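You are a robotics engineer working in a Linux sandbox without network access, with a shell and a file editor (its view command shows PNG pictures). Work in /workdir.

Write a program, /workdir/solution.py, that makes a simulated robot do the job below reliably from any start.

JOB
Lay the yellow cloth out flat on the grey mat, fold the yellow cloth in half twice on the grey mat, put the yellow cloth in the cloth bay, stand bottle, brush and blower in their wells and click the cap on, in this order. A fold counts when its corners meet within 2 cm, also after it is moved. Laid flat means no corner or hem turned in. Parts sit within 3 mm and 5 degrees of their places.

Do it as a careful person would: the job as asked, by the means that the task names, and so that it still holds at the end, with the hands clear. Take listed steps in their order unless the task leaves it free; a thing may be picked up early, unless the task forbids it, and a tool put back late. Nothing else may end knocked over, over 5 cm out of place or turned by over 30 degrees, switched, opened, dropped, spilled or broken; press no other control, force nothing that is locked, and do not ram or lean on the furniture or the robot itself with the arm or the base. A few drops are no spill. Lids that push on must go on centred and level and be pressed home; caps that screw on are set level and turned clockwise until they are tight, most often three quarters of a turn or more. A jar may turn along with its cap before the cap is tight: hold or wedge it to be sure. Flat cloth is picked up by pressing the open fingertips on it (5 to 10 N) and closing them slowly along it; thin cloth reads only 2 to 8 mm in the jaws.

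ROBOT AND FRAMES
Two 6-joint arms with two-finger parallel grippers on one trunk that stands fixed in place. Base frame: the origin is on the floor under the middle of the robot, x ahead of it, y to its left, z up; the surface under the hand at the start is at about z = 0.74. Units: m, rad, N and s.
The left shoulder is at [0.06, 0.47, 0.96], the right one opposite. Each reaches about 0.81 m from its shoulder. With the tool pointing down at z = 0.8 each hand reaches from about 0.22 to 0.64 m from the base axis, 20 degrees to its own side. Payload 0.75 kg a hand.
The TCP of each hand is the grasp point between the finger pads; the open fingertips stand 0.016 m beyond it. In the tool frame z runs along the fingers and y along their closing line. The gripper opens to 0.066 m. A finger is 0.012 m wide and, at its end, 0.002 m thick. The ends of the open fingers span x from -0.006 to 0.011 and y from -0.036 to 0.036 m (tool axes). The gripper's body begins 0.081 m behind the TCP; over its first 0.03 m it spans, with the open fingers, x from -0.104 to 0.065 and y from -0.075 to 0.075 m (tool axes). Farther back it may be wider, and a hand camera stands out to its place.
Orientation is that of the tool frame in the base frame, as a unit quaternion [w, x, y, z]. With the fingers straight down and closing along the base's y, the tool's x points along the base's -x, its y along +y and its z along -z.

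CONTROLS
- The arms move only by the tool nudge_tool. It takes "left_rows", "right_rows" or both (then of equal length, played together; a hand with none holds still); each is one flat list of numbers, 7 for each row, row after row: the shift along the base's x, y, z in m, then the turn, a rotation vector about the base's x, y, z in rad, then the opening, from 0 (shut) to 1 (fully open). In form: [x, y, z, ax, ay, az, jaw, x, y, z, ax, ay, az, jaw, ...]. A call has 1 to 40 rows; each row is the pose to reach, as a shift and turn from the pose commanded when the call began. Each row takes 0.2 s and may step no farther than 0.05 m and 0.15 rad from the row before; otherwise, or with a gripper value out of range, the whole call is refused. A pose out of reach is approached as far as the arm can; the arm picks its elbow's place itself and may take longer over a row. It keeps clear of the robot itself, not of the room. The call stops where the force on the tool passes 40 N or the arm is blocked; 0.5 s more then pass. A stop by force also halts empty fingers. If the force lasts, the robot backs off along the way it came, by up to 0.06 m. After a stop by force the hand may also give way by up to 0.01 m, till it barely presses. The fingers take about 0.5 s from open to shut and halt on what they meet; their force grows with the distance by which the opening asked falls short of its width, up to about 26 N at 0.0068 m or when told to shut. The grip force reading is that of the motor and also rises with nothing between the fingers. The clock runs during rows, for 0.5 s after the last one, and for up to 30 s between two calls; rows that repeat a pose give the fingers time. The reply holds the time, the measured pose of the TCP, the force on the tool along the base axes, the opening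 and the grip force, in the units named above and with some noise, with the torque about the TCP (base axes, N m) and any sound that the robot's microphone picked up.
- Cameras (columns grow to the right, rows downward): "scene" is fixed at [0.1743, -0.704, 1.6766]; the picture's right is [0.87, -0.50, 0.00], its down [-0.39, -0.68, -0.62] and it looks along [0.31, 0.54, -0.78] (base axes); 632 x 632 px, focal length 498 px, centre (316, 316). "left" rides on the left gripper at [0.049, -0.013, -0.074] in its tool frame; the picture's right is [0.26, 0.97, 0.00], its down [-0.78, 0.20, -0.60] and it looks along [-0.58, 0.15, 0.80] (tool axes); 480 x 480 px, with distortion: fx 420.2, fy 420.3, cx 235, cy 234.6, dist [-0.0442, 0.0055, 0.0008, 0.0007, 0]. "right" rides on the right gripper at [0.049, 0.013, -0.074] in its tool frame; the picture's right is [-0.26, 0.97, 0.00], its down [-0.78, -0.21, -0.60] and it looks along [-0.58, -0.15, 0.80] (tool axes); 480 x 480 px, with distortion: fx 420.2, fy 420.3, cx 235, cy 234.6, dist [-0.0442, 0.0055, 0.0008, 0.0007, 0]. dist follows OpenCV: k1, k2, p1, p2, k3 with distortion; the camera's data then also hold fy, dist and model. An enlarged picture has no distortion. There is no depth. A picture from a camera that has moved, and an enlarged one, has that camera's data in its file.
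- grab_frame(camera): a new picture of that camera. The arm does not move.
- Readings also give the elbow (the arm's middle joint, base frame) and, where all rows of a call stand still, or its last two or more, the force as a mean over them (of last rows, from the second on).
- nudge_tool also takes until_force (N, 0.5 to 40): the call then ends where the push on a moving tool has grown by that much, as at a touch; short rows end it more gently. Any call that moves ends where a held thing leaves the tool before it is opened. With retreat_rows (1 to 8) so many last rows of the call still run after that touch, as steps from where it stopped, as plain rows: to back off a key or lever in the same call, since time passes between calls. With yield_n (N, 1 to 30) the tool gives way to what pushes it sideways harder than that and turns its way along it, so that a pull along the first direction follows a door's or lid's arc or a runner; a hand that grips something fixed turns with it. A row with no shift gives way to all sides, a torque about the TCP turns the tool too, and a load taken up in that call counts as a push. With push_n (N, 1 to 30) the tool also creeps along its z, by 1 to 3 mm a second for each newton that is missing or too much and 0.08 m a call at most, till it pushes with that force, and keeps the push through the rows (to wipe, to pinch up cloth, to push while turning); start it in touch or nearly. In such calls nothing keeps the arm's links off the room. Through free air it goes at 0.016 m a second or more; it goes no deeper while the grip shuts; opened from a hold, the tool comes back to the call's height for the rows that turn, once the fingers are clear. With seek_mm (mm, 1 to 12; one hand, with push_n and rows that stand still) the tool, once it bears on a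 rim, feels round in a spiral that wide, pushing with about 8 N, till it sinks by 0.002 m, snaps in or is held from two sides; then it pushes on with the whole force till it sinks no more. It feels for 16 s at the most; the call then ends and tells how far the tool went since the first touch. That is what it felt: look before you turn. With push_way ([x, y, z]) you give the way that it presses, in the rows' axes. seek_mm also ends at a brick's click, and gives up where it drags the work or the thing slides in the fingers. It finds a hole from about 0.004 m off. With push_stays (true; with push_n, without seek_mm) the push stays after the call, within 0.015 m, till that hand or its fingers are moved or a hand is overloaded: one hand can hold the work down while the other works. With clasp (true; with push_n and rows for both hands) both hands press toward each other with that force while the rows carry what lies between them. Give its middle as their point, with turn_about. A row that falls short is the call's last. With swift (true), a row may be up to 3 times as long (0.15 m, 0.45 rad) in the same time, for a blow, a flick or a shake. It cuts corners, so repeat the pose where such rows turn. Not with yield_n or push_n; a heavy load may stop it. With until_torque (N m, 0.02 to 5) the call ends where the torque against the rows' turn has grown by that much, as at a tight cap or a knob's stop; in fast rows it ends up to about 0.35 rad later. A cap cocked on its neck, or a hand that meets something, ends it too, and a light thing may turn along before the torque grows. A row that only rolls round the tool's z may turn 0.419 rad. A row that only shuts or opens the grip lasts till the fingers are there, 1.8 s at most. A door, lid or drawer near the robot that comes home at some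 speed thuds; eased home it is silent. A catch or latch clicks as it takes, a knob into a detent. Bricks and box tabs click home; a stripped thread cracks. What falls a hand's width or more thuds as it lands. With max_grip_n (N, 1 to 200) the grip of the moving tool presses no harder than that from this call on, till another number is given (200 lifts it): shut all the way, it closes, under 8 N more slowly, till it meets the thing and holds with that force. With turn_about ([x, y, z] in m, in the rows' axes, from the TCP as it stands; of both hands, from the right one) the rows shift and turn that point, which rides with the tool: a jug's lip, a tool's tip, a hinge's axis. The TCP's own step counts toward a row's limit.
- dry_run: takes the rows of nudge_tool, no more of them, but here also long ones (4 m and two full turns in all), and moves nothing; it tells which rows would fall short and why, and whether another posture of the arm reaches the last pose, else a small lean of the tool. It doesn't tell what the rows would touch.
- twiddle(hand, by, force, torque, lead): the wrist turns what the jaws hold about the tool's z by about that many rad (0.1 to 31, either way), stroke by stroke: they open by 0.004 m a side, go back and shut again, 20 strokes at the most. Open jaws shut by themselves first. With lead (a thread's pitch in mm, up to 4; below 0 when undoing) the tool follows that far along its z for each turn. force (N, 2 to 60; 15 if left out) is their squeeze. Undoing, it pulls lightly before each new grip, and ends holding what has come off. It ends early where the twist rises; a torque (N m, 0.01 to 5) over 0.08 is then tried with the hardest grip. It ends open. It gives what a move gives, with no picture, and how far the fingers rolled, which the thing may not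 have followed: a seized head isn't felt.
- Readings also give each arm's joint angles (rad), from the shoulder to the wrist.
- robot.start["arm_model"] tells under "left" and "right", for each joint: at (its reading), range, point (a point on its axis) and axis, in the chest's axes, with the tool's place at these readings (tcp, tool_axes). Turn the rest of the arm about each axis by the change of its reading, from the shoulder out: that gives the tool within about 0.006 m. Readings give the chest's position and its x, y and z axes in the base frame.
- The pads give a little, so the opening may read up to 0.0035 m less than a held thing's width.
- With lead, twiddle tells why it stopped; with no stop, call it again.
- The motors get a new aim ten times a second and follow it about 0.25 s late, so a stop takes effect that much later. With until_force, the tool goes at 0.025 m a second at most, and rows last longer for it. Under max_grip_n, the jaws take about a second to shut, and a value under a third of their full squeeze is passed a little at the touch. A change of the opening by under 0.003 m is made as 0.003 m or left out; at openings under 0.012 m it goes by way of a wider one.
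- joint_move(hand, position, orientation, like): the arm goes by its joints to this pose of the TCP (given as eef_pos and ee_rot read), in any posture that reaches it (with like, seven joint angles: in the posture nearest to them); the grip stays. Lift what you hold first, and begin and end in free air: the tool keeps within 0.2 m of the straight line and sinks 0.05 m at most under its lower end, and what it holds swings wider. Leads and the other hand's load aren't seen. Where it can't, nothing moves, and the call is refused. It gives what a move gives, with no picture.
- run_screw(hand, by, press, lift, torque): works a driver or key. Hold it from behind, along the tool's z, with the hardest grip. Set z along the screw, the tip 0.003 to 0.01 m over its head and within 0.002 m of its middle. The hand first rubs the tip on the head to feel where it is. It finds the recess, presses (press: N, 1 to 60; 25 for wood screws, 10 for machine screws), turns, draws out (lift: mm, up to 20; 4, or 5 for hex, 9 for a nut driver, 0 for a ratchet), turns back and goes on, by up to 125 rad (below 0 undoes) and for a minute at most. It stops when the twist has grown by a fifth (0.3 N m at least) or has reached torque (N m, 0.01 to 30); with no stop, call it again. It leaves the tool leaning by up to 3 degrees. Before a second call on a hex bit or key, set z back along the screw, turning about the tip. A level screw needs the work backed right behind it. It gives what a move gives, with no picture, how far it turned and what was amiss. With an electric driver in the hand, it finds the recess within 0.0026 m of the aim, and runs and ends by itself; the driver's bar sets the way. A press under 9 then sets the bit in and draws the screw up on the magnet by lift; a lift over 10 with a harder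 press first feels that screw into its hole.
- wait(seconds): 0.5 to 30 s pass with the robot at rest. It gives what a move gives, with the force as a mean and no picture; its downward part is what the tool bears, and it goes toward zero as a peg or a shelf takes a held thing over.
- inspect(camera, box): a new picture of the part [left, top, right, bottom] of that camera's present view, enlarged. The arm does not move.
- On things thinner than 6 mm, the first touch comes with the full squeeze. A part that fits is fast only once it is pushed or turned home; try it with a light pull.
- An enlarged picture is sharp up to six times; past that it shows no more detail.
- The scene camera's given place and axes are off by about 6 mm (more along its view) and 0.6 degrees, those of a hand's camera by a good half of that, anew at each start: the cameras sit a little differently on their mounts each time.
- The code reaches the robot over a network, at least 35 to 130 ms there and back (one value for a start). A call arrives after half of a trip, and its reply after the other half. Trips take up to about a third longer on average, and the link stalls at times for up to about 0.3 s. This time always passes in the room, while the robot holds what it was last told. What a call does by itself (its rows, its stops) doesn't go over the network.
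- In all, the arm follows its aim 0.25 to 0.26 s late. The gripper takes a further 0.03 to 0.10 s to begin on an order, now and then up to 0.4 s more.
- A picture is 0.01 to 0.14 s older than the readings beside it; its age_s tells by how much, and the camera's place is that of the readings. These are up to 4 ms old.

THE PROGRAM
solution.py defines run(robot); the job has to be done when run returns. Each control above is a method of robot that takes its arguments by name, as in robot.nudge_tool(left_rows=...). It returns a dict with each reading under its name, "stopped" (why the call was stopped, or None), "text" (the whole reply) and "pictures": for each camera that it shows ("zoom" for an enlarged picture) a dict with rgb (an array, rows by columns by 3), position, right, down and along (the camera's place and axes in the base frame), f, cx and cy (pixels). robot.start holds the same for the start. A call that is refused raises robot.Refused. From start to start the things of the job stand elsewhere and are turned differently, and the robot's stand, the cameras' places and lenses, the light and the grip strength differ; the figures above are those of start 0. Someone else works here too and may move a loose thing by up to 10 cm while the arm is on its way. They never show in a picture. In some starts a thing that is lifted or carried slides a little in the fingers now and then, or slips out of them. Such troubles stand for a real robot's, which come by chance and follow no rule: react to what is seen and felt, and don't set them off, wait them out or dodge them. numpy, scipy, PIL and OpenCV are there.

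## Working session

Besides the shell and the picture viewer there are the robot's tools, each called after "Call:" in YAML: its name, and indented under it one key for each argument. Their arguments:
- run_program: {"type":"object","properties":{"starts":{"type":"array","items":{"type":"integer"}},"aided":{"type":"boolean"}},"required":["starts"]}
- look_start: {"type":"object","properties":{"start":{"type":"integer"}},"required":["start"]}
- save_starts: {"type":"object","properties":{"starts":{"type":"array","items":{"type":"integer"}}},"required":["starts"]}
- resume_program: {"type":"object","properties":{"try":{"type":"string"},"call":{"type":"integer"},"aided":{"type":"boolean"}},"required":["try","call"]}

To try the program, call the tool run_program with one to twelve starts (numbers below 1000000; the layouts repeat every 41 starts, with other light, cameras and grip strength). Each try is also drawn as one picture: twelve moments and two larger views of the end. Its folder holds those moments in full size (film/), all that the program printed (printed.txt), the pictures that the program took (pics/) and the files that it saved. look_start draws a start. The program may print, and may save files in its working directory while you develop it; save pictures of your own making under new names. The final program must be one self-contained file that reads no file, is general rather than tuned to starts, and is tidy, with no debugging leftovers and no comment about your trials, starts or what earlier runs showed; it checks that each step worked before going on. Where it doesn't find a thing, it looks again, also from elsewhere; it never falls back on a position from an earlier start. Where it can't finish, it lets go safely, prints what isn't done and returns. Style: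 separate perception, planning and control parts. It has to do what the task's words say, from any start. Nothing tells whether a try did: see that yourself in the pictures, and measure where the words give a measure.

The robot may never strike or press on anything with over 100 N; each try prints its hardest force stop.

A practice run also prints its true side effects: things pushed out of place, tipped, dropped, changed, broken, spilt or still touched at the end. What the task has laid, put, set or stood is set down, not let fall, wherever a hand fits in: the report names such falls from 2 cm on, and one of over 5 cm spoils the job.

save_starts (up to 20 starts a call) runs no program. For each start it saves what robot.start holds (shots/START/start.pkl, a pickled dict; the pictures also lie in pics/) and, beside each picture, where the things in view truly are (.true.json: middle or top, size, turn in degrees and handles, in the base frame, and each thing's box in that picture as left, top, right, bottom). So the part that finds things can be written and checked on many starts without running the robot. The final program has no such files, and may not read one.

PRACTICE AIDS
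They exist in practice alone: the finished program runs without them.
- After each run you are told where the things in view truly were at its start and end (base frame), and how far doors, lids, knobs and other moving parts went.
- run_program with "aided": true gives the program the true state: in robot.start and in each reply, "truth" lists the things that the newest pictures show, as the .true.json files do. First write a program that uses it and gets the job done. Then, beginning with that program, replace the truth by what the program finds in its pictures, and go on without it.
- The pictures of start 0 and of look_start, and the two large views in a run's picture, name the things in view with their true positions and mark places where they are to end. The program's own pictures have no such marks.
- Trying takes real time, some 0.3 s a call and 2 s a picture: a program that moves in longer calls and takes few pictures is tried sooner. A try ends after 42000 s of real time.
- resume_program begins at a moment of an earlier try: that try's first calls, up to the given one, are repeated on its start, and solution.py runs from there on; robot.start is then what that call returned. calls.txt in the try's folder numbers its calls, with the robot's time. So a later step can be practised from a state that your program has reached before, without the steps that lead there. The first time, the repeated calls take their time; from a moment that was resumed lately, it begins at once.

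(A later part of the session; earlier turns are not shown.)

```bash
cd /workdir; cat dev/jobs.py dev/runner.py dev/lib.py dev/devrun.py; cat queue/2_a.py.taken; cat queue/all.py
```

```text
def begin(src=None):
    global w
    dev_start(d,rig) if src is None else dev_resume(d,rig,src)
    robot.rig=rig; w=d.work=ClothWork(rig); watch_cloth(d)
    if src==2: rig.room.leaflet=Pose([.76,0,0],rot_z(np.radians(-5)))
    if src is not None: w.middle=at_height(d.cloth()[0].mean(0),TABLE)
    w.rounds=20; w.wipe_push=3.
    w.v1=dict(flips=(0,np.pi),jaw=(.55,.55),push=6,rows=4,wider=0,keep=0,travel=.175,trail=.45,inset=(.011,.011),lead=0.008)
    w.v2=dict(rotate=0,flips=(0,np.pi),jaw=(1.,1.),push=8,rows=6,wider=0,keep=1,travel=.16,trail=.45,inset=(.02,.012),lead=0.003); w.v3=dict(jaw=.8,low=.05)
def rel():
    C=d.cloth()[0]; return r3(C-C.mean(0)*[1,1,0]-[0,0,TABLE])
def f1(o=None):
    o=o or w.outline(); d.stage='f1'; w.fold_first(Sheet(o)); o=w.outline(distance=.38); d.P('f1',sorted(misses(d.cloth()[0]))[:2],d.n); return o
def f2(o=None):
    o=o or w.outline(distance=.38); d.stage='f2'; w.fold_second(Sheet(o)); o=w.outline(distance=.3); d.P('f2',max(misses(d.cloth()[0])),rel(),d.n); return o
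def st(o=None):
    o=o or w.outline(distance=.3); d.stage='st'; w.stow(Sheet(o)); o=w.outline(['right'],.3,BAY_FLOOR+.004); d.P('st',max(misses(d.cloth()[0])),rel(),r3(rig.calibration.case.inv()(d.cloth()[0]).mean(0))); return o
def stack(u,v):
    C=d.cloth()[0]; C=C[np.argsort(C[:,2])]; m=C.mean(0)
    return 'max %d'%max(misses(C)),'u',r3((C-m)@u),'v',r3((C-m)@v),'z',r3(C[:,2]-TABLE),'at',r3(m[:2])
def vjog(hand,goal,out,width=.024,push=3.,run=.04,dwell=2,speed=.03):
    """push the corners, pointing along out, back to goal"""
    end=at_height(goal,TABLE)-(width/2-.0055)*out; start=end+run*out
    h,_=plan_pinch(rig.room,hand,start,bearing(out)); jaw=width/JAW_SPAN
    w.approach({hand:h},{hand:jaw}); w.touch({hand:h},{hand:jaw},push)
    rig.glide({hand:[h.at(at_height(end,rig.tip(hand)[2])).pose]},speed,hold=dwell,push_n=push,push_way=[0,0,-1])
    d.P(' pushed',r3((rig.tip(hand)-end)@out),*stack(U,V)); rig.look(hand)
    rig.glide({hand:[h.at(end+.02*out+.004*UP).pose,h.at(end+.02*out+.05*UP).pose]},.06)
    d.P(' left',*stack(U,V)); rig.look(hand)
def level_hold(hand,point,facing,opening,lean=LEVEL):
    """fingertips level; jaws close across facing"""
    best=None
    for flip in (0,np.pi):
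        home=bearing(point-SHOULDER[hand]); f=home+wrap(facing+flip-home)
        for t in sorted(np.arange(-.85,.9,.05),key=abs):
            h=Hold(point,f,t*heading(f)+lean)
            if all(rig.room.admits(hand,p,opening,.005) is not None for p in (h.pose,hover_over(h))):
                c=abs(t)+.15*abs(f-home)
                if best is None or c<best[0]: best=(c,h)
                break
    return best
def any_hand(point,facing,opening):
    o=[(b[0],hand,b[1]) for hand in HANDS for b in [level_hold(hand,point,facing,opening)] if b]
    return min(o,key=lambda x:x[0])[1:]
def gather(point,out,jaw=1.,end=.1,push=3.,rows=6,shots=True):
    hand,h=any_hand(at_height(point,TABLE),bearing(out),jaw*JAW_SPAN)
    w.approach({hand:h},{hand:jaw}); w.touch({hand:h},{hand:jaw},push)
    d.P(' down',hand,round(norm(h.lean),2),*stack(U,V))
    rig.send({hand:[(1e-4*(k%2)*UP,LEVEL,jaw+(end-jaw)*min(1,(k+1)/rows)) for k in range(rows+2)]})
    d.P(' shut',rig.opening[hand],*stack(U,V)); rig.look(hand)
    rig.shift({hand:[.004*UP]},.03,{hand:end+.12}); rig.withdraw([hand],.04)
    d.P(' left',*stack(U,V)); rig.look(hand)
def vjog(goal,out,width=.024,push=3.,run=.035,dwell=2,speed=.03):
    """push the corners, pointing along out, back to goal"""
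    end=at_height(goal,TABLE)-(width/2-.0055)*out; start=end+run*out
    hand,h=any_hand(start,bearing(out),width); jaw=width/JAW_SPAN
    w.approach({hand:h},{hand:jaw}); w.touch({hand:h},{hand:jaw},push)
    rig.glide({hand:[h.at(at_height(end,rig.tip(hand)[2])).pose]},speed,hold=dwell,push_n=push,push_way=[0,0,-1])
    d.P(' pushed',hand,r3((rig.tip(hand)-end)@out),*stack(U,V)); rig.look(hand)
    rig.glide({hand:[h.at(end+.02*out+.004*UP).pose,h.at(end+.02*out+.05*UP).pose]},.06)
    d.P(' left',*stack(U,V)); rig.look(hand)
def moved(C0): return r3(d.cloth()[0]-C0)
def rub(point,by,push=3.,hand=None,z=0.):
    """drag with shut fingertips"""
    p=at_height(point,TABLE+z); hd=min(HANDS,key=lambda x:norm(p-SHOULDER[x])); h=plan_stroke(rig.room,hd,p,p+by)[0]
    w.approach({hd:h},{hd:0.}); C0=d.cloth()[0]
    if push: w.touch({hd:h},{hd:0.},push)
    else:
        rig.glide({hd:[h.pose.shifted(.012*UP)]},.08); rig.settle({hd:h.pose.shifted(.01*UP)},.001,2); rig.glide({hd:[h.pose]},.02,hold=1)
    t0=rig.tip(hd); d.P(' down',hd,r3(t0),moved(C0)); C1=d.cloth()[0]
    rig.glide({hd:[rig.tool(hd).shifted(by)]},.03,**(dict(push_n=push,push_way=[0,0,-1]) if push else {}))
    d.P(' rubbed',r3(rig.tip(hd)-t0),moved(C1)); rig.look(hd)
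    rig.withdraw([hd],.04); d.P(' left',moved(C1),r3(d.cloth()[0])); rig.look(hd)
def mirror(v,way): return v-2*(v@way)*way
def finger_side(hold,way): return np.sign(hold.pose.r[:,1]@way)
def jaw_slide(plans,rows,still=1):
    """plans: hand -> (way to the finger that stays, last jaw, added lean at the end)"""
    T={};J={}
    for hand,(way,last,lean) in plans.items():
        s=Hold.of(hand,rig.tool(hand)); side=finger_side(s,way); j0=max(rig.jaw[hand],rig.opening[hand]/JAW_SPAN)
        pivot=s.tip+side*j0*JAW_SPAN/2*s.pose.r[:,1]; T[hand]=[]; J[hand]=[]
        for t in np.minimum(1,np.arange(1,rows+still+1)/rows):
            h=s.at(s.tip,s.lean+t*lean); J[hand].append(j0+t*(last-j0))
            h=h.at(pivot-side*max(J[hand][-1]*JAW_SPAN,.003)/2*h.pose.r[:,1]); T[hand].append(rig.arm(hand).joints(h.pose,rig.joints[hand]))
        T[hand]=np.array(T[hand])
    return rig.play(T,J)
def plan_hook(hand,corner,way,side,L,alphas,turn_ok=True):
    """side: outward along the hem"""
    for a in alphas:
        out=-np.cos(a)*way+np.sin(a)*side
        P=corner+.010*way-.010*side; edge=P+out*.010/np.cos(a) ; E=edge-L*out; width=L+.006
        b=level_hold(hand,at_height(E+width/2*out,TABLE),bearing(out)+np.pi/2,width)
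        if b: return b[1],E,out,width/JAW_SPAN
    raise Failed('hook out of reach')
def classic(C,T,way,L=.038,alphas=np.radians([0,10,20,30,45]),push=6.,power=1.5,rows=6,tag=''):
    """C, T: corners and targets by hand"""
    def show(what):
        K=d.cloth()[0]; o=[]
        for h in HANDS:
            e=K[idx[h]]-K[tid[h]]; o.append((h[0],r3([e@way,e@sides[h],e[2]])))
        d.P(tag,what,o,'target moved',[r3((K[tid[h]]-K0[tid[h]])[:2]) for h in HANDS],[rig.opening[h] for h in HANDS])
    K0=d.cloth()[0]; idx={h:norm(K0-C[h]).argmin() for h in HANDS}; tid={h:norm(K0-T[h]).argmin() for h in HANDS}
    across=unit(at_height(C['left']-C['right'],0)); sides={'left':across,'right':-across}
    P={h:plan_hook(h,C[h],way,sides[h],L,alphas) for h in HANDS}
    d.P('alpha',[round(np.degrees(np.arcsin(P[h][2]@sides[h]))) for h in HANDS],'lean',[round(norm(P[h][0].lean),2) for h in HANDS],'facing',[round(P[h][0].facing,2) for h in HANDS])
    holds={h:P[h][0] for h in HANDS}; w.approach(holds); w.touch(holds,{h:P[h][3] for h in HANDS},push)
    K=d.cloth()[0]; E={}
    for h in HANDS:
        t=rig.tool(h); E[h]=rig.tip(h)+finger_side(holds[h],-P[h][2])*rig.opening[h]/2*t.r[:,1]
    off={h:at_height(K[idx[h]]-E[h],0) for h in HANDS}; d.P('offsets',[r3(off[h]) for h in HANDS])
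    jaw_slide({h:(-P[h][2],0.,LEVEL) for h in HANDS},rows,2); w.held={h:0. for h in HANDS}
    K=d.cloth()[0]; d.P('hooked',[(r3(K[idx[h]]-rig.tip(h)),r3(rig.tip(h)-E[h]),rig.opening[h]) for h in HANDS]); [rig.look(h) for h in HANDS]
    first=w.holds(); out2={h:mirror(P[h][2],way) for h in HANDS}
    def ends():
        K=d.cloth()[0]
        return {h:Hold(at_height(K[tid[h]]-mirror(off[h],way),TABLE+.002),first[h].facing+wrap(bearing(-out2[h])-bearing(P[h][2]))) for h in HANDS}
    last=ends(); stages=[]
    for a in np.linspace(0,np.pi,11)[1:-1]:
        s=.5-.5*np.sign(np.cos(a))*abs(np.cos(a))**(2/power); z=np.sin(a)**(2/power)
        stages.append({h:(lambda x:x.at(x.tip+.45*z*norm(last[h].tip-first[h].tip)*UP))(first[h].towards(last[h],s)) for h in HANDS})
    w.carry(stages,.1); show('over'); [rig.look(h) for h in HANDS]
    last=ends(); rig.glide({h:[last[h].pose.shifted(.008*UP)] for h in HANDS},.05); rig.settle({h:last[h].pose.shifted(.006*UP) for h in HANDS},.002,2)
    rig.grip({h:0. for h in HANDS},4,push_n=4,push_way=[0,0,-1]); show('pressed'); d.P('  at',[r3(rig.tip(h)-last[h].tip) for h in HANDS])
    jaw_slide({h:(-out2[h],.6,.1*out2[h]) for h in HANDS},4); w.held={}; show('opened'); [rig.look(h) for h in HANDS]
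    rig.shift({h:[.035*UP] for h in HANDS},.08); show('lifted'); [rig.look(h) for h in HANDS]
    return last,out2,show
def plough(starts,outs,show,push=5.,gap=.002):
    holds={h:Hold(starts[h].tip,starts[h].facing,.12*outs[h]) for h in starts}
    rig.glide({h:[x.pose.shifted(.035*UP)] for h,x in holds.items()},.1,jaws={h:.1 for h in holds})
    w.touch(holds,{h:.1 for h in holds},push)
    jaw_slide({h:(-outs[h],1.,(gap/JAW_SPAN-.12)*outs[h]) for h in holds},7); show('ploughed'); [rig.look(h) for h in holds]
    rig.shift({h:[.05*UP] for h in holds},.08); show('left'); [rig.look(h) for h in holds]
def named():
    K=d.cloth()[0]; c=K.mean(0); f=lambda sx,sy:K[((K-c)@[sx,sy,0]).argmax()]
    return {'left':f(1,1),'right':f(1,-1)},{'left':f(-1,1),'right':f(-1,-1)}
def drag2(points,goals,push=4.):
    S={h:plan_stroke(rig.room,h,at_height(points[h],TABLE),at_height(goals[h],TABLE)) for h in points}
    w.approach({h:s[0] for h,s in S.items()},{h:0. for h in S}); w.stroke(S,push)
def strip_state():
    o=w.outline(distance=.38); sh=Sheet(o); K=d.cloth()[0]; far=np.argsort(-(K@sh.ahead))[:2]; near=np.argsort(K@sh.ahead)[:2]
    far=far[np.argsort(K[far,2])]; near=near[np.argsort(K[near,2])]
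    def show(what):
        K=d.cloth()[0]; m=K[near].mean(0)*[1,1,0]+[0,0,TABLE]; R=np.array([sh.ahead,sh.across,UP]).T
        d.P(what,'far',r3((K[far]-m)@R),'near',r3((K[near]-m)@R),'at',r3(m[:2]),'max',max(misses(K)),[rig.opening[h] for h in HANDS])
    return sh,far,near,show
def both_look(): [rig.look(h) for h in HANDS]
def tents(points,way,inward,jaw=.6,push=7.):
    holds={}
    for h in points:
        holds[h]=next(x for b in (0,.15,.3,.45,.6) for f in [bearing(inward[h])-SIDE[h]*b] for t in np.arange(.3,.85,.05) for x in [Hold(points[h],f,t*heading(f))] if all(rig.room.admits(h,p,.04,.005) is not None for p in (x.pose,hover_over(x))))
    d.P('tent leans',[(round(norm(x.lean),2),round(x.facing,2)) for x in holds.values()])
    w.approach(holds); w.touch(holds,{h:jaw for h in holds},push)
    jaw_slide({h:(way,0.,LEVEL) for h in holds},5,2)
    return holds
def scoop_hold(low,inward,facing,jaw,lean=.8):
    up=np.cos(lean)*inward+np.sin(lean)*UP
    return Hold(low+up*(jaw*JAW_SPAN/2+.002),facing,lean*inward)
def scoop(edges,inward,way,jaw=.35,depth=.012,push=3.,lean=.8):
    def H(h,by,z=0.): return scoop_hold(at_height(edges[h]+by*inward[h],TABLE+z),rot_z(-SIDE[h]*beta[h])@inward[h],bearing(-way)-SIDE[h]*beta[h],jaw,lean)
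    beta={}
    for h in edges:
        for beta[h] in (0,.1,.2,.3,.4,.5,.6):
            if all(rig.room.admits(h,H(h,by,z).pose,jaw*JAW_SPAN,0.) is not None for by,z in ((depth,0),(-.02,.035))): break
    d.P('beta',beta); w.beta=beta
    rig.glide({h:[H(h,-.02,.035).pose] for h in edges},.12,jaws={h:jaw for h in edges}); both_look()
    w.touch({h:H(h,-.012) for h in edges},{h:jaw for h in edges},push)
    rig.glide({h:[H(h,depth,0).at(at_height(H(h,depth).tip,rig.tip(h)[2])).pose] for h in edges},.03,push_n=push,push_way=[0,0,-1],hold=1); both_look()
    d.P(' scoop short by',[r3((H(h,depth).tip-rig.tip(h))) for h in edges])
    jaw_slide({h:(-inward[h],0.,LEVEL) for h in edges},4,2); w.held={h:0. for h in edges}; both_look()
def rollfold(C,T,way,inward,show,width=.05,inset=.012,beyond=.006,lean=.8,lean2=.8,high=.010,push=7.,power=1.5,rows=6,apex=.45,slack=0.):
    """C: moving corners, T(): their targets now"""
    holds={}; outs={}
    for h in HANDS:
        for b in np.arange(0,.8,.1):
            f=bearing(inward[h])-SIDE[h]*b; out=rot_z(-SIDE[h]*b)@-way
            P=at_height(C[h]+inset*inward[h]+(beyond-width/2)*out,TABLE)
            x=next((x for t in np.arange(lean,.45,-.05) for x in [Hold(P,f,t*heading(f))] if all(rig.room.admits(h,p,width,.003) is not None for p in (x.pose,hover_over(x)))),None)
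            if x: break
        holds[h]=x; outs[h]=out
    d.P('picks',[(round(float(norm(x.lean)),2),round(float(x.facing),2)) for x in holds.values()])
    w.approach(holds); w.touch(holds,{h:width/JAW_SPAN for h in HANDS},push)
    E={h:rig.tip(h)+finger_side(holds[h],-outs[h])*rig.opening[h]/2*rig.tool(h).r[:,1] for h in HANDS}; off={h:at_height(C[h]-E[h],0) for h in HANDS}
    jaw_slide({h:(-outs[h],0.,LEVEL) for h in HANDS},rows,2); w.held={h:0. for h in HANDS}; show('hooked')
    first=w.holds(); rig.shift({h:[.012*UP] for h in HANDS},.04); show('lifted'); both_look()
    def ends():
        t=T(); e={}
        for h in HANDS:
            az=mirror(heading(holds[h].facing),way); f=holds[h].facing+wrap(bearing(az)-holds[h].facing)+SIDE[h]*np.pi
            e[h]=Hold(at_height(t[h]-mirror(off[h],way)+.7*high*inward[h]-slack*way,TABLE+high),f,lean2*az)
        return e
    last=ends(); stages=[]
    for a in np.linspace(0,np.pi,13)[1:-1]:
        s=.5-.5*np.sign(np.cos(a))*abs(np.cos(a))**(2/power); z=np.sin(a)**(2/power)
        stages.append({h:(lambda x,y:y.at(x.tip+(apex*z*norm(last[h].tip-first[h].tip)+.008)*UP))(first[h].towards(last[h],s),first[h].towards(last[h],a/np.pi)) for h in HANDS})
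    w.carry(stages[:6],.1); show('top'); d.zoom(rig.tip('left')-.06*UP,.15); w.carry(stages[6:],.1); show('over'); both_look()
    last=ends(); w.carry([last],.05); rig.settle({h:rig.tool(h).shifted(last[h].tip-rig.tip(h)) for h in HANDS},.002,2); show('down'); d.P('  at',[r3(rig.tip(h)-last[h].tip) for h in HANDS]); both_look()
    jaw_slide({h:(-way,.6,LEVEL) for h in HANDS},4); w.held={}; show('opened'); both_look()
    rig.withdraw(HANDS,.05); show('left'); both_look()
import sys; sys.path.insert(0,'/workdir/dev')
from devrun import *
def run(robot):
    seed=seed_of(); name=None
    for f in sorted(glob.glob(f'/workdir/queue/{seed}_*.py')):
        try: os.rename(f,f+'.taken'); name=f; break
        except OSError: pass
    code=open(name+'.taken').read() if name else open('/workdir/queue/all.py').read()
    open('job.py','w').write(code); print(name,time.strftime('%X'))
    d=Log(robot); rig=Rig(robot); G=dict(globals(),d=d,rig=rig,robot=robot,seed=seed,rng=np.random.default_rng(seed))
    try: exec(compile(open('/workdir/dev/jobs.py').read(),'jobs.py','exec'),G); exec(compile(code,'job.py','exec'),G)
    except Exception as e:
        d.P('ERR',[(f.filename.split("/")[-1],f.lineno) for f in traceback.extract_tb(sys.exc_info()[2])[1:] if 'devrun' not in f.filename],repr(e))
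    finally: d.save()
import os,glob,pickle,sys,json
os.environ.setdefault('OMP_NUM_THREADS','1'); os.environ.setdefault('OPENBLAS_NUM_THREADS','1')
for _f in sorted(glob.glob('/workdir/src/*.py')): exec(compile(open(_f).read(),_f,'exec'))
np.set_printoptions(precision=4,suppress=True,linewidth=170)
from montage import montage
def rd_joints(r):
    return {h:np.array(r[h+'_joint angles'])[[0,1,3,4,5,6]]*[SIDE[h],1,1,SIDE[h],1,SIDE[h]] for h in HANDS}
def mkview(cam,pic,r): return View(cam,pic,rd_joints(r),{h:r[h+'_opening'] for h in HANDS})
def shot(i):
    s=pickle.load(open(f'/workdir/shots/{i}/start.pkl','rb')); T={}
    for c in ['scene','left','right']:
        for x in json.load(open(f'/workdir/shots/{i}/pics/000_{c}.true.json'))['things']: T[x['name']]=x
    return {c:mkview(c,s['pictures'][c],s) for c in s['pictures']},T
SHOTS=list(range(46))+[82,83,1000,2001]
def load_log(run):
    L=pickle.load(open(f'/workdir/runs/{run}/log.pkl','rb'))
    for e in L:
        v=View.__new__(View); v.__dict__.update(e['view']); v.pose=Pose(*v.pose); v.read=Pose(*v.read); e['v']=v
    return L
def load_cal(seed):
    rough,err,cov,bay,pic,_=pickle.load(open(f'/workdir/dev/cal_{seed}.pkl','rb')); cal=Calibration(rough[:3],rough[3:]); cal.adopt(err); cal.covariance=cov; cal.bay=bay; return cal
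"""logging harness around src"""
import sys,time,traceback; sys.path.insert(0,'/workdir/dev')
from exp import *
import lib
class Log:
    def __init__(s,robot):
        s.robot=robot; s.truth={}; s.L=[]; s.t0=time.time(); s.f=open('log.txt','w'); s.g=open('trace.txt','w'); s.clock=0; s.n=0; s.stage='start'; s.rig=None; s.events=[]
        s.note(robot.start)
        for n in ('nudge_tool','wait','grab_frame','inspect'):
            def wrapf(f):
                def g(**k):
                    r=f(**k); s.n+=1; s.note(r); s.trace(k,r); return r
                return g
            setattr(robot,n,wrapf(getattr(robot,n)))
        look=Rig.look
        def look2(rig,cam,box=None):
            v=look(rig,cam,box); s.L.append(dict(v=v,stage=s.stage,n=s.n,clock=s.clock,truth=dict(s.truth))); return v
        Rig.look=look2
    def note(s,r):
        s.clock=r.get('clock',s.clock)
        for t in r.get('truth') or []: s.truth[t['name']]=t
        if r.get('stopped'): s.p('STOP',r['stopped'])
    def trace(s,k,r):
        if 'left_wrist_force' in r: print(s.n,'%.1f'%s.clock,{a:(len(b)//7 if a.endswith('rows') else b) for a,b in k.items()},*[(h[0],r3(r[h+'_eef_pos']),[round(x) for x in r[h+'_wrist_force']],r[h+'_opening']) for h in HANDS],r.get('stopped') or '',file=s.g,flush=True)
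    def p(s,*a): print('[%d %.0f]'%(s.n,s.clock),' '.join(map(str,a)).replace('np.float64','').replace('np.True_','True').replace('np.False_','False'),file=s.f,flush=True)
    def P(s,*a): s.p(*a); print('[%.0f]'%s.clock,*a)
    def mine(s,p): return s.rig.calibration.case(np.array(p)-np.r_[s.bay,0])
    def cloth(s):
        t=s.truth['yellow cloth']; return s.mine(t['own_corners']),t['lies_open']
    def wrap(s,cls,name,after=None,before=None):
        f=getattr(cls,name)
        def g(self,*a,**k):
            if before: before(self,*a,**k)
            try: r=f(self,*a,**k)
            except Exception as e: s.p(name,'raised',repr(e)); raise
            if after: after(self,r,*a,**k)
            return r
        setattr(cls,name,g)
    def zoom(s,c,r=.3):
        v=s.scene; px=v.project(c); h=min(r*v.focal[0]/norm(c-v.pose.p),315); px=np.clip(px,h,631-h)
        return s.rig.look('scene',[px[0]-h,px[1]-h,px[0]+h,px[1]+h])
    def save(s):
        out=[]
        for e in s.L:
            d=e['v'].__dict__.copy(); d['pose']=(d['pose'].p,d['pose'].r); d['read']=(d['read'].p,d['read'].r); d['rgb']=cv2.imencode('.png',d['rgb'])[1].tobytes()
            out.append({**{k:v for k,v in e.items() if k!='v'},'view':d})
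        cal=s.rig.calibration; lf=s.rig.room.leaflet
        pickle.dump(dict(L=out,cal=(cal.rough,cal.errors,cal.covariance),bay=getattr(s,'bay',None),events=s.events,leaflet=(lf.p,lf.r)),open('dev.pkl','wb'))
        print('real',round(time.time()-s.t0))
def load_dev(run):
    D=pickle.load(open(f'/workdir/runs/{run}/dev.pkl','rb'))
    cal=Calibration(D['cal'][0][:3],D['cal'][0][3:]); cal.adopt(D['cal'][1]); cal.covariance=D['cal'][2]; D['cal']=cal
    for e in D['L']:
        v=View.__new__(View); v.__dict__.update(e['view']); v.pose=Pose(*v.pose); v.read=Pose(*v.read); v.rgb=cv2.imdecode(np.frombuffer(v.rgb,np.uint8),1); e['v']=v
    D['mine']=lambda p: cal.case(np.array(p)-np.r_[D['bay'],0])
    return D
def dev_start(d,rig):
    robot=d.robot; d.rig=rig
    V={c:rig.view(c,p) for c,p in robot.start['pictures'].items()}
    cal=rig.calibration=Calibration(*find_fixtures(list(V.values()),{h:rig.arm(h) for h in HANDS})); rig.room=Room(cal)
    cal.add(V['scene']); d.scene=V['scene']; d.bay=np.array(d.truth['cloth bay']['top'][:2])
    for h in HANDS: cal.add_fingers(V[h]); cal.add(V[h])
    views=list(V.values())
    for R,L in [((-.05,0,0,-.5,0,.42),(0,.12,0,-.3,0,.42)),((-.1,.15,.5,-.1,.3,.36),(.0,.1,.5,.2,-.5,.33)),((0,0,-.7,0,-.3,.3),(-.05,.1,-.5,.1,.6,.3)),((0,.3,.3,.2,-.6,.3),(0,.2,-.2,-.2,-.3,.4))]:
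        g={'right':plan_view(rig.room,'right',cal.case([R[0],R[1],TABLE]),R[5],None,*R[2:5])}
        g['left']=plan_view(rig.room,'left',cal.mat([L[0],L[1],TABLE]),L[5],{**rig.joints,**g} if g['right'] is not None else None,*L[2:5])
        g={h:q for h,q in g.items() if q is not None}
        rig.travel(g,hold=1)
        for h in g: views.append(rig.look(h)); cal.add(views[-1])
    lf=find_leaflet(views,cal)
    if lf is not None: rig.room.leaflet,rig.room.leaflet_half=lf,LEAFLET_HALF+.02
    d.p('doubt',[round(cal.doubt(h,cal.mat([0,.1*-SIDE[h],.78]))*1000,1) for h in HANDS],'leaflet',None if lf is None else (r3(cal.mat.inv()(lf.p)),round(np.degrees(bearing(lf.r[:,0])))))
    true_parts(d)
def watch_cloth(d):
    def state(): C,o=d.cloth(); return r3(C),o
    def held(w): 
        C=d.cloth()[0]; return {h[0]:(int(norm(C-w.rig.tip(h)).argmin()),r3(norm(C-w.rig.tip(h)).min()),r3(w.rig.tip(h)),w.rig.opening[h]) for h in w.held}
    def after_outline(w,o,*a,**k):
        C,op=d.cloth(); d.events.append(dict(kind='outline',stage=d.stage,n=d.n,points=o.points,known=o.known,centre=o.centre,area=o.area,C=C,open=op,tips=[(t.index,t.point,t.out,t.angles) for t in o.tips]))
        d.p('outline area %.2f'%(o.area/CLOTH_SIDE**2),state(),[(round(t.score,2),int(norm(C-t.point).argmin()),r3(norm((C-t.point)[:,:2]).min())) for t in o.tips if t.score>.2])
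        if o.area>.2*CLOTH_SIDE**2 and (o.area>.85*CLOTH_SIDE**2 or d.stage!='spread'):
            sh=Sheet(o); d.p('   sheet',r3(sh.sides),'ragged',r3(sh.ragged),'blunt',r3(sh.blunt),'true sides',r3(norm(C-np.roll(C,-1,0))))
    d.wrap(ClothWork,'outline',after_outline)
    d.wrap(ClothWork,'pinch',lambda w,r,*a,**k:d.p('pinched',held(w),state()),lambda w,holds,jaws,*a,**k:d.p('pinch',{h[0]:(r3(x.tip),round(x.facing,2),round(norm(x.lean),2),jaws[h]) for h,x in holds.items()},state()))
    d.wrap(ClothWork,'carry',lambda w,r,*a,**k:d.p('carried',held(w),state()))
    d.wrap(ClothWork,'stretch',lambda w,r,*a,**k:d.p('stretched',r3(r),held(w)))
    d.wrap(ClothWork,'release',lambda w,r,*a,**k:d.p('released',state()))
    def laid(w,r,*a,**k): d.p('variant',{a:round(float(b),3) for a,b in getattr(w,'v',{}).items()}); w.v={}
    d.wrap(ClothWork,'spread_once',laid)
    d.wrap(ClothWork,'shift',lambda w,r,*a,**k:d.p('shifted',state()))
    def sm(w,o,q,places): d.p('smooth',{int(k):(bool(v),r3(q.lack[k])) for k,v in places.items()},'support %.2f'%q.support,r3(q.corners[:,:2]))
    d.wrap(ClothWork,'smooth',None,sm)
    def pre(w,S,push): w.C0=d.cloth()[0]
    def stroked(w,r,S,push):
        C,op=d.cloth()
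        for h,(a,b) in S.items():
            k=norm(C-b.tip).argmin(); u=unit(b.tip-a.tip); f=lambda c:r3([(c-b.tip)@u+.012,(c-b.tip)@np.cross(UP,u),c[2]-TABLE])
            d.p('stroke',h[0],r3(a.tip[:2]),r3(b.tip[:2]),'lean %.1f'%norm(a.lean),'c%d'%k,f(w.C0[k]),'->',f(C[k]),'others',r3(np.delete(norm(C-w.C0),k)),op)
    d.wrap(ClothWork,'stroke',stroked,pre)
    d.wrap(ClothWork,'pinch_edge',lambda w,r,*a,**k:d.p('pinched',held(w),state()),lambda w,*a:d.p('pinch edge',state()))
    def hang(rig,r,*a,**k):
        if d.work.held: d.p('hang',held(d.work),state()); d.zoom(np.mean([rig.tip(h) for h in d.work.held],0)-.1*UP,.27)
    d.wrap(Rig,'wait',hang)
def misses(C):
    D=norm(C[:,None]-C[None]); return r3(D[np.triu_indices(4,1)])

def dev_resume(d,rig,run):
    """take the calibration of an earlier try"""
    d.rig=rig
    if isinstance(run,int): cal=load_cal(run); d.bay=cal.bay; pic=pickle.load(open(f'/workdir/dev/cal_{run}.pkl','rb'))[4]; lf=None
    else: D=load_dev(run); cal=D['cal']; d.bay=D['bay']; lf=Pose(*D['leaflet']); pic=pickle.load(open(f'/workdir/shots/{int(run.split("start")[1])}/start.pkl','rb'))['pictures']['scene']
    rig.calibration=cal; rig.room=Room(cal); d.scene=rig.view('scene',pic)
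    for h in HANDS:
        if d.robot.start[h+'_grasp_force']>5: rig.jaw[h]=0.
    if lf is not None: rig.room.leaflet,rig.room.leaflet_half=lf,LEAFLET_HALF+.02
    rig.look('scene'); true_parts(d)
begin(2); K=d.cloth()[0]; o=w.outline(distance=.38); sh=Sheet(o)
far=np.array([0,1]); near=np.array([3,2])
def show(what):
    K=d.cloth()[0]; m=K[near].mean(0)*[1,1,0]+[0,0,TABLE]; R=np.array([sh.ahead,sh.across,UP]).T
    d.P(what,'far',r3((K[far]-m)@R),'near',r3((K[near]-m)@R),'at',r3(m[:2]),'max',max(misses(K)),[rig.opening[h] for h in HANDS])
way=-sh.ahead; inward={'left':-sh.across,'right':sh.across}; K0=d.cloth()[0]
C={'left':at_height(K[0],TABLE),'right':sh.corners[1]}
def T():
    s=at_height(d.cloth()[0][3]-K0[3],0); return {'left':at_height(K0[3],TABLE)+s,'right':sh.corners[0]+s}
rollfold(C,T,way,inward,show)
w.middle=d.cloth()[0].mean(0)+.08*AHEAD-.08*LEFTWARD; w.outline(distance=.3)
begin()
k=[2,3,7,10,11,13,16,19,24,32,36,37].index(seed) if seed in [2,3,7,10,11,13,16,19,24,32,36,37] else 0
w.wipe_push=[3.,1.5,5.][k%3]
w.v2.update(rotate=k%2,jaw=(1.,1.),rows=[4,12][k//2%2],push=[8,12][k//4%2],keep=1-.5*(k%2))
d.P('cfg',w.wipe_push,w.v2)
class TimeUp(Exception): pass
o0=w.outline
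def lim(*a,**kw):
    o=o0(*a,**kw); w.last=o
    if d.stage=='spread':
        d.zoom(o.centre,.26)
        if d.clock>(400 if o.area>.9*CLOTH_SIDE**2 else 460): raise TimeUp
    return o
w.outline=lim; d.stage='spread'
try: o=w.spread(); d.P('FLAT',d.cloth()[1],rel())
except (TimeUp,Failed) as e: o=w.last; d.P('timeup',d.cloth()[1],rel())
if o.area>.88*CLOTH_SIDE**2:
    o=f1(o); o=f2(o); o=st(o)
```

```bash
cd /workdir; cat runs/039_start2/printed.txt | tail -12; python dev/shots.py 039_start2 /tmp/s.png 3 0 99; cat dev/shots.py; cat dev/exp.py | head -60
```

```text
/workdir/queue/2_a.py 12:58:00
[176] picks [(0.8, -1.14), (0.8, 1.5)]
[191] hooked far [[281, -65, 1], [279, -55, 8]] near [[1, -4, 1], [-1, 4, 9]] at [287, 90] max 290 [0.0023, 0.002]
[192] lifted far [[276, -64, 1], [274, -55, 8]] near [[1, -4, 1], [-1, 4, 9]] at [287, 90] max 285 [0.0023, 0.0023]
[192] ERR [('job.py', 10), ('jobs.py', 195), ('n_cloth.py', 97), ('m_control.py', 120)] Failed('a pose is out of reach')
real 89
"""python shots.py RUN out cols [from to]: the program's pictures with the true corners"""
import sys; sys.path.insert(0,'/workdir/dev')
from devrun import *
D=load_dev(sys.argv[1]); a,b=(int(sys.argv[4]),int(sys.argv[5])) if len(sys.argv)>4 else (2,9999); I=[]; N=[]
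for e in D['L']:
    if a<=e['n']<=b:
        im=e['v'].rgb.copy(); t=e['truth'].get('yellow cloth')
        if t:
            for k,p in enumerate(e['v'].project(D['mine'](t['own_corners']))): p=tuple(np.clip(p,-999,999).astype(int)); cv2.circle(im,p,3,(255,0,0),1); cv2.putText(im,str(k),(p[0]+4,p[1]-4),0,.45,(255,0,0),1)
        I.append(im); N.append(f"{e['n']} {e['v'].camera}")
montage(I,sys.argv[2],int(sys.argv[3]),400,N)
"""helpers for experiments"""
import sys,time; sys.path.insert(0,'/workdir/dev')
from lib import *
from PIL import Image
class Dev:
    def __init__(s,robot,state=None):
        s.robot=robot; s.rig=Rig(robot); s.log=[]; s.t0=time.time(); s.f=open('log.txt','w'); s.truth={}
        s.note(robot.start); s.robot_start=robot.start
        for n in ('nudge_tool','wait','grab_frame','inspect'):
            def wrapf(f):
                def g(**k):
                    r=f(**k); s.note(r); return r
                return g
            try: setattr(robot,n,wrapf(getattr(robot,n)))
            except Exception as e: print('cannot wrap',e)
    def note(s,r):
        for t in r.get('truth') or []: s.truth[t['name']]=t
        if r.get('stopped'): s.p('STOP',r['stopped'])
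    def p(s,*a):
        print('[%.0f]'%s.rig.reply.get('clock',0),*a)
    def mine(s,p):
        c=s.rig.calibration; return c.case(np.array(p)-np.r_[s.bay,0])
    def cloth(s):
        t=s.truth['yellow cloth']; return s.mine(t['own_corners']),t['lies_open']
    def look(s,cam,tag='',box=None,cal=False):
        v=s.rig.look(cam,box)
        if cal: s.rig.calibration.add(v)
        s.log.append(dict(tag=tag,view=v.__dict__.copy(),truth=dict(s.truth))); s.log[-1]['view']['pose']=(v.pose.p,v.pose.r); s.log[-1]['view']['read']=(v.read.p,v.read.r)
        return v
    def zoom(s,tag,c=None,r=.33):
        v=s.scene; c=np.array([.45,.03,.85]) if c is None else c
        px=v.project(c); h=r*v.focal[0]/norm(c-v.pose.p); h=min(h,315); px=np.clip(px,h,631-h)
        return s.look('scene',tag,[px[0]-h,px[1]-h,px[0]+h,px[1]+h])
    def save(s,cols=4,size=400):
        pickle.dump(s.log,open('log.pkl','wb'))
        L=[e for e in s.log if e['tag']]
        if L: montage([e['view']['rgb'] for e in L],'m.png',cols,size,[e['tag'] for e in L])
        print('real',round(time.time()-s.t0))
    def start(s,seed):
        """calibrate, or take the calibration of an earlier run of this start when resuming"""
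        rig=s.rig; robot=s.robot; fn=f'/workdir/dev/cal_{seed}.pkl' if not os.environ.get('MOCK') else '/tmp/cal.pkl'
        if 'scene' in robot.start.get('pictures',{}) and robot.start.get('clock',1)==0:
            V={c:rig.view(c,p) for c,p in robot.start['pictures'].items()}
            cal=rig.calibration=Calibration(*find_fixtures(list(V.values()),{h:rig.arm(h) for h in HANDS})); rig.room=Room(cal)
            cal.add(V['scene']); s.scene=V['scene']; s.bay=np.array(s.truth['cloth bay']['top'][:2])
            for h in HANDS: cal.add_fingers(V[h]); cal.add(V[h])
            for R,L in [((-.05,0,0,-.5,0,.42),(0,.12,0,-.3,0,.42)),((-.1,.15,.5,-.1,.3,.36),(.0,.1,.5,.2,-.5,.33)),((0,0,-.7,0,-.3,.3),(-.05,.1,-.5,.1,.6,.3))]:
                g={'right':s.vp('right',cal.case([R[0],R[1],TABLE]),*R[2:]),'left':s.vp('left',cal.mat([L[0],L[1],TABLE]),*L[2:])}
                g={h:q for h,q in g.items() if q is not None}
                rig.travel(g,hold=1)
                for h in g: s.look(h,'',cal=True)
            s.p('doubt',[round(cal.doubt(h,cal.mat([0,.1*-SIDE[h],.78]))*1000,1) for h in HANDS])
            pickle.dump((cal.rough,cal.errors,cal.covariance,s.bay,robot.start['pictures']['scene'],robot.start['pictures']['scene']['position']),open(fn,'wb'))
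        else:
            rough,err,cov,s.bay,pic,_=pickle.load(open(fn,'rb'))
            cal=rig.calibration=Calibration(rough[:3],rough[3:]); cal.adopt(err); cal.covariance=cov; rig.room=Room(cal); s.scene=rig.view('scene',pic)
            for h in HANDS:
                if robot.start[h+'_grasp_force']>5: rig.jaw[h]=0.
    def vp(s,hand,target,swing,tilt,roll,dist):
        rig=s.rig
```

View /workdir/start0/pics/000_scene.png

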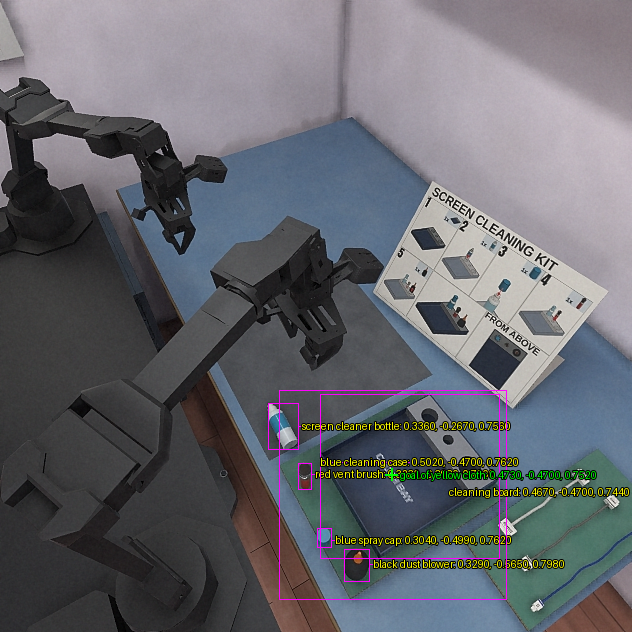

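View /tmp/s.png

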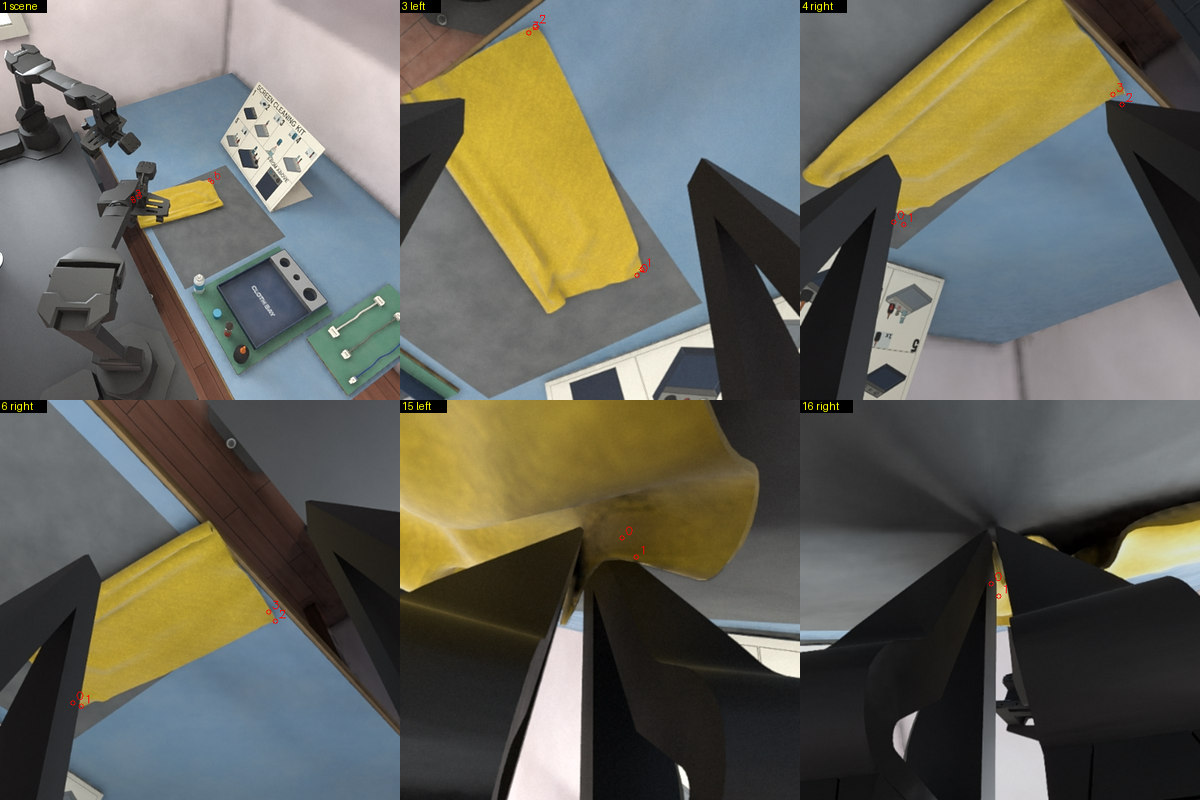

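```bash
cd /workdir; grep -h -E "\] (f1|f2|st|cfg|FLAT|timeup) " runs/029_*/printed.txt runs/02[0-8]_*/printed.txt runs/030*/printed.txt | cut -c1-200; ls runs | tr '\n' ' '
```

```text
[17] cfg 3.0 {'rotate': 1, 'flips': (0, 3.141592653589793), 'jaw': (1.0, 1.0), 'push': 8, 'rows': 12, 'wider': 0, 'keep': 0.5, 'travel': 0.16, 'trail': 0.45, 'inset': (0.02, 0.012), 'lead': 0.003}
[491] timeup 0.86 [[-149, -151, 11], [106, -133, 1], [174, 149, 1], [-131, 134, 11]]
[17] cfg 1.5 {'rotate': 0, 'flips': (0, 3.141592653589793), 'jaw': (1.0, 1.0), 'push': 12, 'rows': 4, 'wider': 0, 'keep': 1.0, 'travel': 0.16, 'trail': 0.45, 'inset': (0.02, 0.012), 'lead': 0.003}
[279] FLAT 0.96 [[161, -154, 4], [148, 158, 2], [-160, 154, 1], [-149, -158, 5]]
[316] f1 [16, 29] 188
[16] cfg 5.0 {'rotate': 1, 'flips': (0, 3.141592653589793), 'jaw': (1.0, 1.0), 'push': 12, 'rows': 4, 'wider': 0, 'keep': 0.5, 'travel': 0.16, 'trail': 0.45, 'inset': (0.02, 0.012), 'lead': 0.003}
[280] FLAT 0.95 [[-152, -165, 5], [157, -144, 7], [150, 170, 2], [-155, 139, 1]]
[324] f1 [26, 27] 194
[372] f2 109 [[19, 6, 1], [-34, 40, 14], [-33, -17, 1], [49, -30, 1]] 212
[401] st 92 [[26, 30, 64], [-35, -25, 22], [-27, -24, 13], [37, 19, 15]] [-63, 104, 768]
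[16] cfg 3.0 {'rotate': 0, 'flips': (0, 3.141592653589793), 'jaw': (1.0, 1.0), 'push': 12, 'rows': 12, 'wider': 0, 'keep': 1.0, 'travel': 0.16, 'trail': 0.45, 'inset': (0.02, 0.012), 'lead': 0.003}
[484] timeup 0.91 [[144, 168, 1], [-160, 134, 10], [-141, -169, 3], [157, -132, 1]]
[531] f1 [17, 25] 318
[572] f2 22 [[-9, 5, 1], [1, -1, 8], [11, 0, 8], [-4, -4, 12]] 336
[600] st 179 [[-58, 69, 1], [-51, 67, 12], [63, -62, 15], [45, -73, 20]] [31, 125, 752]
[18] cfg 1.5 {'rotate': 1, 'flips': (0, 3.141592653589793), 'jaw': (1.0, 1.0), 'push': 12, 'rows': 12, 'wider': 0, 'keep': 0.5, 'travel': 0.16, 'trail': 0.45, 'inset': (0.02, 0.012), 'lead': 0.003}
[490] timeup 0.56 [[-64, 204, 4], [77, -4, 1], [-79, -234, 5], [65, 34, 15]]
[17] cfg 3.0 {'rotate': 0, 'flips': (0, 3.141592653589793), 'jaw': (1.0, 1.0), 'push': 8, 'rows': 4, 'wider': 0, 'keep': 1.0, 'travel': 0.16, 'trail': 0.45, 'inset': (0.02, 0.012), 'lead': 0.003}
[471] timeup 0.46 [[-79, 173, 2], [-90, -41, 10], [75, -190, 1], [94, 58, 1]]
[17] cfg 5.0 {'rotate': 0, 'flips': (0, 3.141592653589793), 'jaw': (1.0, 1.0), 'push': 8, 'rows': 4, 'wider': 0, 'keep': 1.0, 'travel': 0.16, 'trail': 0.45, 'inset': (0.02, 0.012), 'lead': 0.003}
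[435] timeup 0.92 [[-127, -177, 2], [167, -119, 8], [132, 170, 7], [-172, 126, 6]]
[475] f1 [21, 29] 289
[516] f2 40 [[1, 24, 5], [-3, -14, 18], [-7, -6, 1], [10, -4, 10]] 307
[541] st 43 [[5, 19, 18], [-4, -23, 26], [-10, 6, 13], [10, -2, 22]] [64, 72, 760]
[17] cfg 1.5 {'rotate': 1, 'flips': (0, 3.141592653589793), 'jaw': (1.0, 1.0), 'push': 8, 'rows': 4, 'wider': 0, 'keep': 0.5, 'travel': 0.16, 'trail': 0.45, 'inset': (0.02, 0.012), 'lead': 0.003}
[460] timeup 0.92 [[127, -173, 2], [-159, -120, 16], [-136, 164, 10], [168, 129, 3]]
[503] f1 [37, 42] 296
[17] cfg 3.0 {'rotate': 1, 'flips': (0, 3.141592653589793), 'jaw': (1.0, 1.0), 'push': 8, 'rows': 4, 'wider': 0, 'keep': 0.5, 'travel': 0.16, 'trail': 0.45, 'inset': (0.02, 0.012), 'lead': 0.003}
[402] timeup 0.95 [[-169, 145, 7], [-133, -162, 17], [160, -144, 6], [143, 161, 12]]
[440] f1 [23, 30] 265
[481] f2 29 [[-14, -1, 3], [-12, -4, 5], [12, 11, 11], [13, -5, 1]] 281
[506] st 27 [[-10, 4, 13], [-7, 1, 15], [1, -9, 30], [17, 4, 13]] [-85, 73, 758]
[16] cfg 1.5 {'rotate': 0, 'flips': (0, 3.141592653589793), 'jaw': (1.0, 1.0), 'push': 8, 'rows': 12, 'wider': 0, 'keep': 1.0, 'travel': 0.16, 'trail': 0.45, 'inset': (0.02, 0.012), 'lead': 0.003}
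[454] timeup 0.92 [[-136, -173, 4], [139, -122, 1], [153, 161, 1], [-156, 133, 14]]
[497] f1 [17, 24] 300
[17] cfg 5.0 {'rotate': 1, 'flips': (0, 3.141592653589793), 'jaw': (1.0, 1.0), 'push': 8, 'rows': 12, 'wider': 0, 'keep': 0.5, 'travel': 0.16, 'trail': 0.45, 'inset': (0.02, 0.012), 'lead': 0.003}
[402] timeup 0.92 [[-150, 159, 11], [-137, -140, 9], [145, -159, 1], [142, 140, 8]]
[444] f1 [24, 37] 252
[487] f2 55 [[-29, 4, 3], [4, -2, 11], [25, 16, 9], [0, -18, 7]] 270
[513] st 52 [[-29, 7, 13], [2, -2, 20], [21, 4, 26], [5, -8, 19]] [-69, 70, 760]
[16] cfg 5.0 {'rotate': 0, 'flips': (0, 3.141592653589793), 'jaw': (1.0, 1.0), 'push': 8, 'rows': 12, 'wider': 0, 'keep': 1.0, 'travel': 0.16, 'trail': 0.45, 'inset': (0.02, 0.012), 'lead': 0.003}
[408] timeup 0.92 [[161, -143, 1], [135, 165, 10], [-151, 142, 1], [-145, -164, 3]]
[446] f1 [26, 36] 274
[496] f2 34 [[9, -14, 7], [-17, -11, 1], [2, 13, 4], [7, 12, 10]] 292
[522] st 30 [[6, -15, 18], [-15, -9, 13], [4, 11, 16], [4, 12, 24]] [72, 71, 758]
[369] f1 [12, 305, 305, 308, 307, 15] 199
[393] f1 [6, 313, 306, 307, 300, 18] 212
[428] f2 [161, 193, 107, 33, 128, 155] 229
[470] st [51, 88, 110, 52, 138, 130] [-53, 205, 741]
[404] f1 [285, 326, 34, 46, 255, 295] 205
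[442] f2 [60, 189, 111, 173, 130, 109] 223
[469] st [67, 219, 52, 179, 62, 180] [39, 94, 759]
[389] f1 [300, 318, 23, 18, 283, 301] 199
[421] f2 [21, 202, 196, 186, 188, 94] 214
[455] st [46, 165, 193, 170, 214, 80] [62, 23, 766]
[334] f1 [8, 301, 299, 296, 295, 65] 186
[370] f2 [186, 222, 104, 36, 166, 194] 202
[399] st [125, 277, 181, 176, 72, 104] [9, 106, 753]
[330] f1 [11, 315, 289, 313, 287, 37] 195
[365] f2 [134, 94, 41, 92, 121, 58] 212
[392] st [117, 150, 232, 148, 165, 118] [5, 126, 761]
[148] f1 [12, 14] 26
[188] f2 27 [[10, -10, 1], [-2, 12, 2], [-13, 4, 1], [5, -6, 1]] 41
[219] st 45 [[9, -12, 13], [2, -5, 15], [-16, 25, 13], [4, -8, 13]] [59, 42, 754]
[199] f2 201 [[53, -79, 1], [28, 69, 3], [-60, 88, 1], [-22, -78, 5]] 33
[227] st 246 [[8, -123, 19], [74, -34, 46], [-27, 120, 1], [-55, 38, 11]] [38, 115, 759]
[201] f2 225 [[79, -80, 1], [14, 40, 1], [-59, 98, 1], [-33, -57, 5]] 20
[231] st 176 [[55, -64, 25], [50, 49, 40], [-47, 78, 9], [-58, -63, 13]] [43, 55, 762]
[188] f2 62 [[20, -19, 2], [5, 2, 4], [-26, 22, 1], [2, -5, 1]] 22
004_start0 005_start2 005_start24 005_start3 006_start2 006_start24 007_start20 008_start20 009_start3 009_start38 009_start7 009_start9 010_start16 010_start2 010_start24 010_start3 010_start38 010_start7 011_start2 012_start2 013_start2 014_start2 015_start2 016_start2 017_start2 018_start2 019_start10 019_start11 019_start13 019_start16 019_start19 019_start2 019_start24 019_start3 019_start32 019_start36 019_start37 019_start7 020_start10 020_start11 020_start13 020_start16 020_start19 020_start2 020_start24 020_start3 020_start32 020_start36 020_start37 020_start7 021_start2 022_start2 023_start2 024_start2 025_start2 026_start2 027_start2 028_start2 029_start10 029_start11 029_start13 029_start16 029_start19 029_start2 029_start24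 029_start3 029_start32 029_start36 029_start37 029_start7 030_start2 031_start2 032_start2 033_start2 034_start2 035_start2 036_start2 037_start2 038_start2 039_start2 
```

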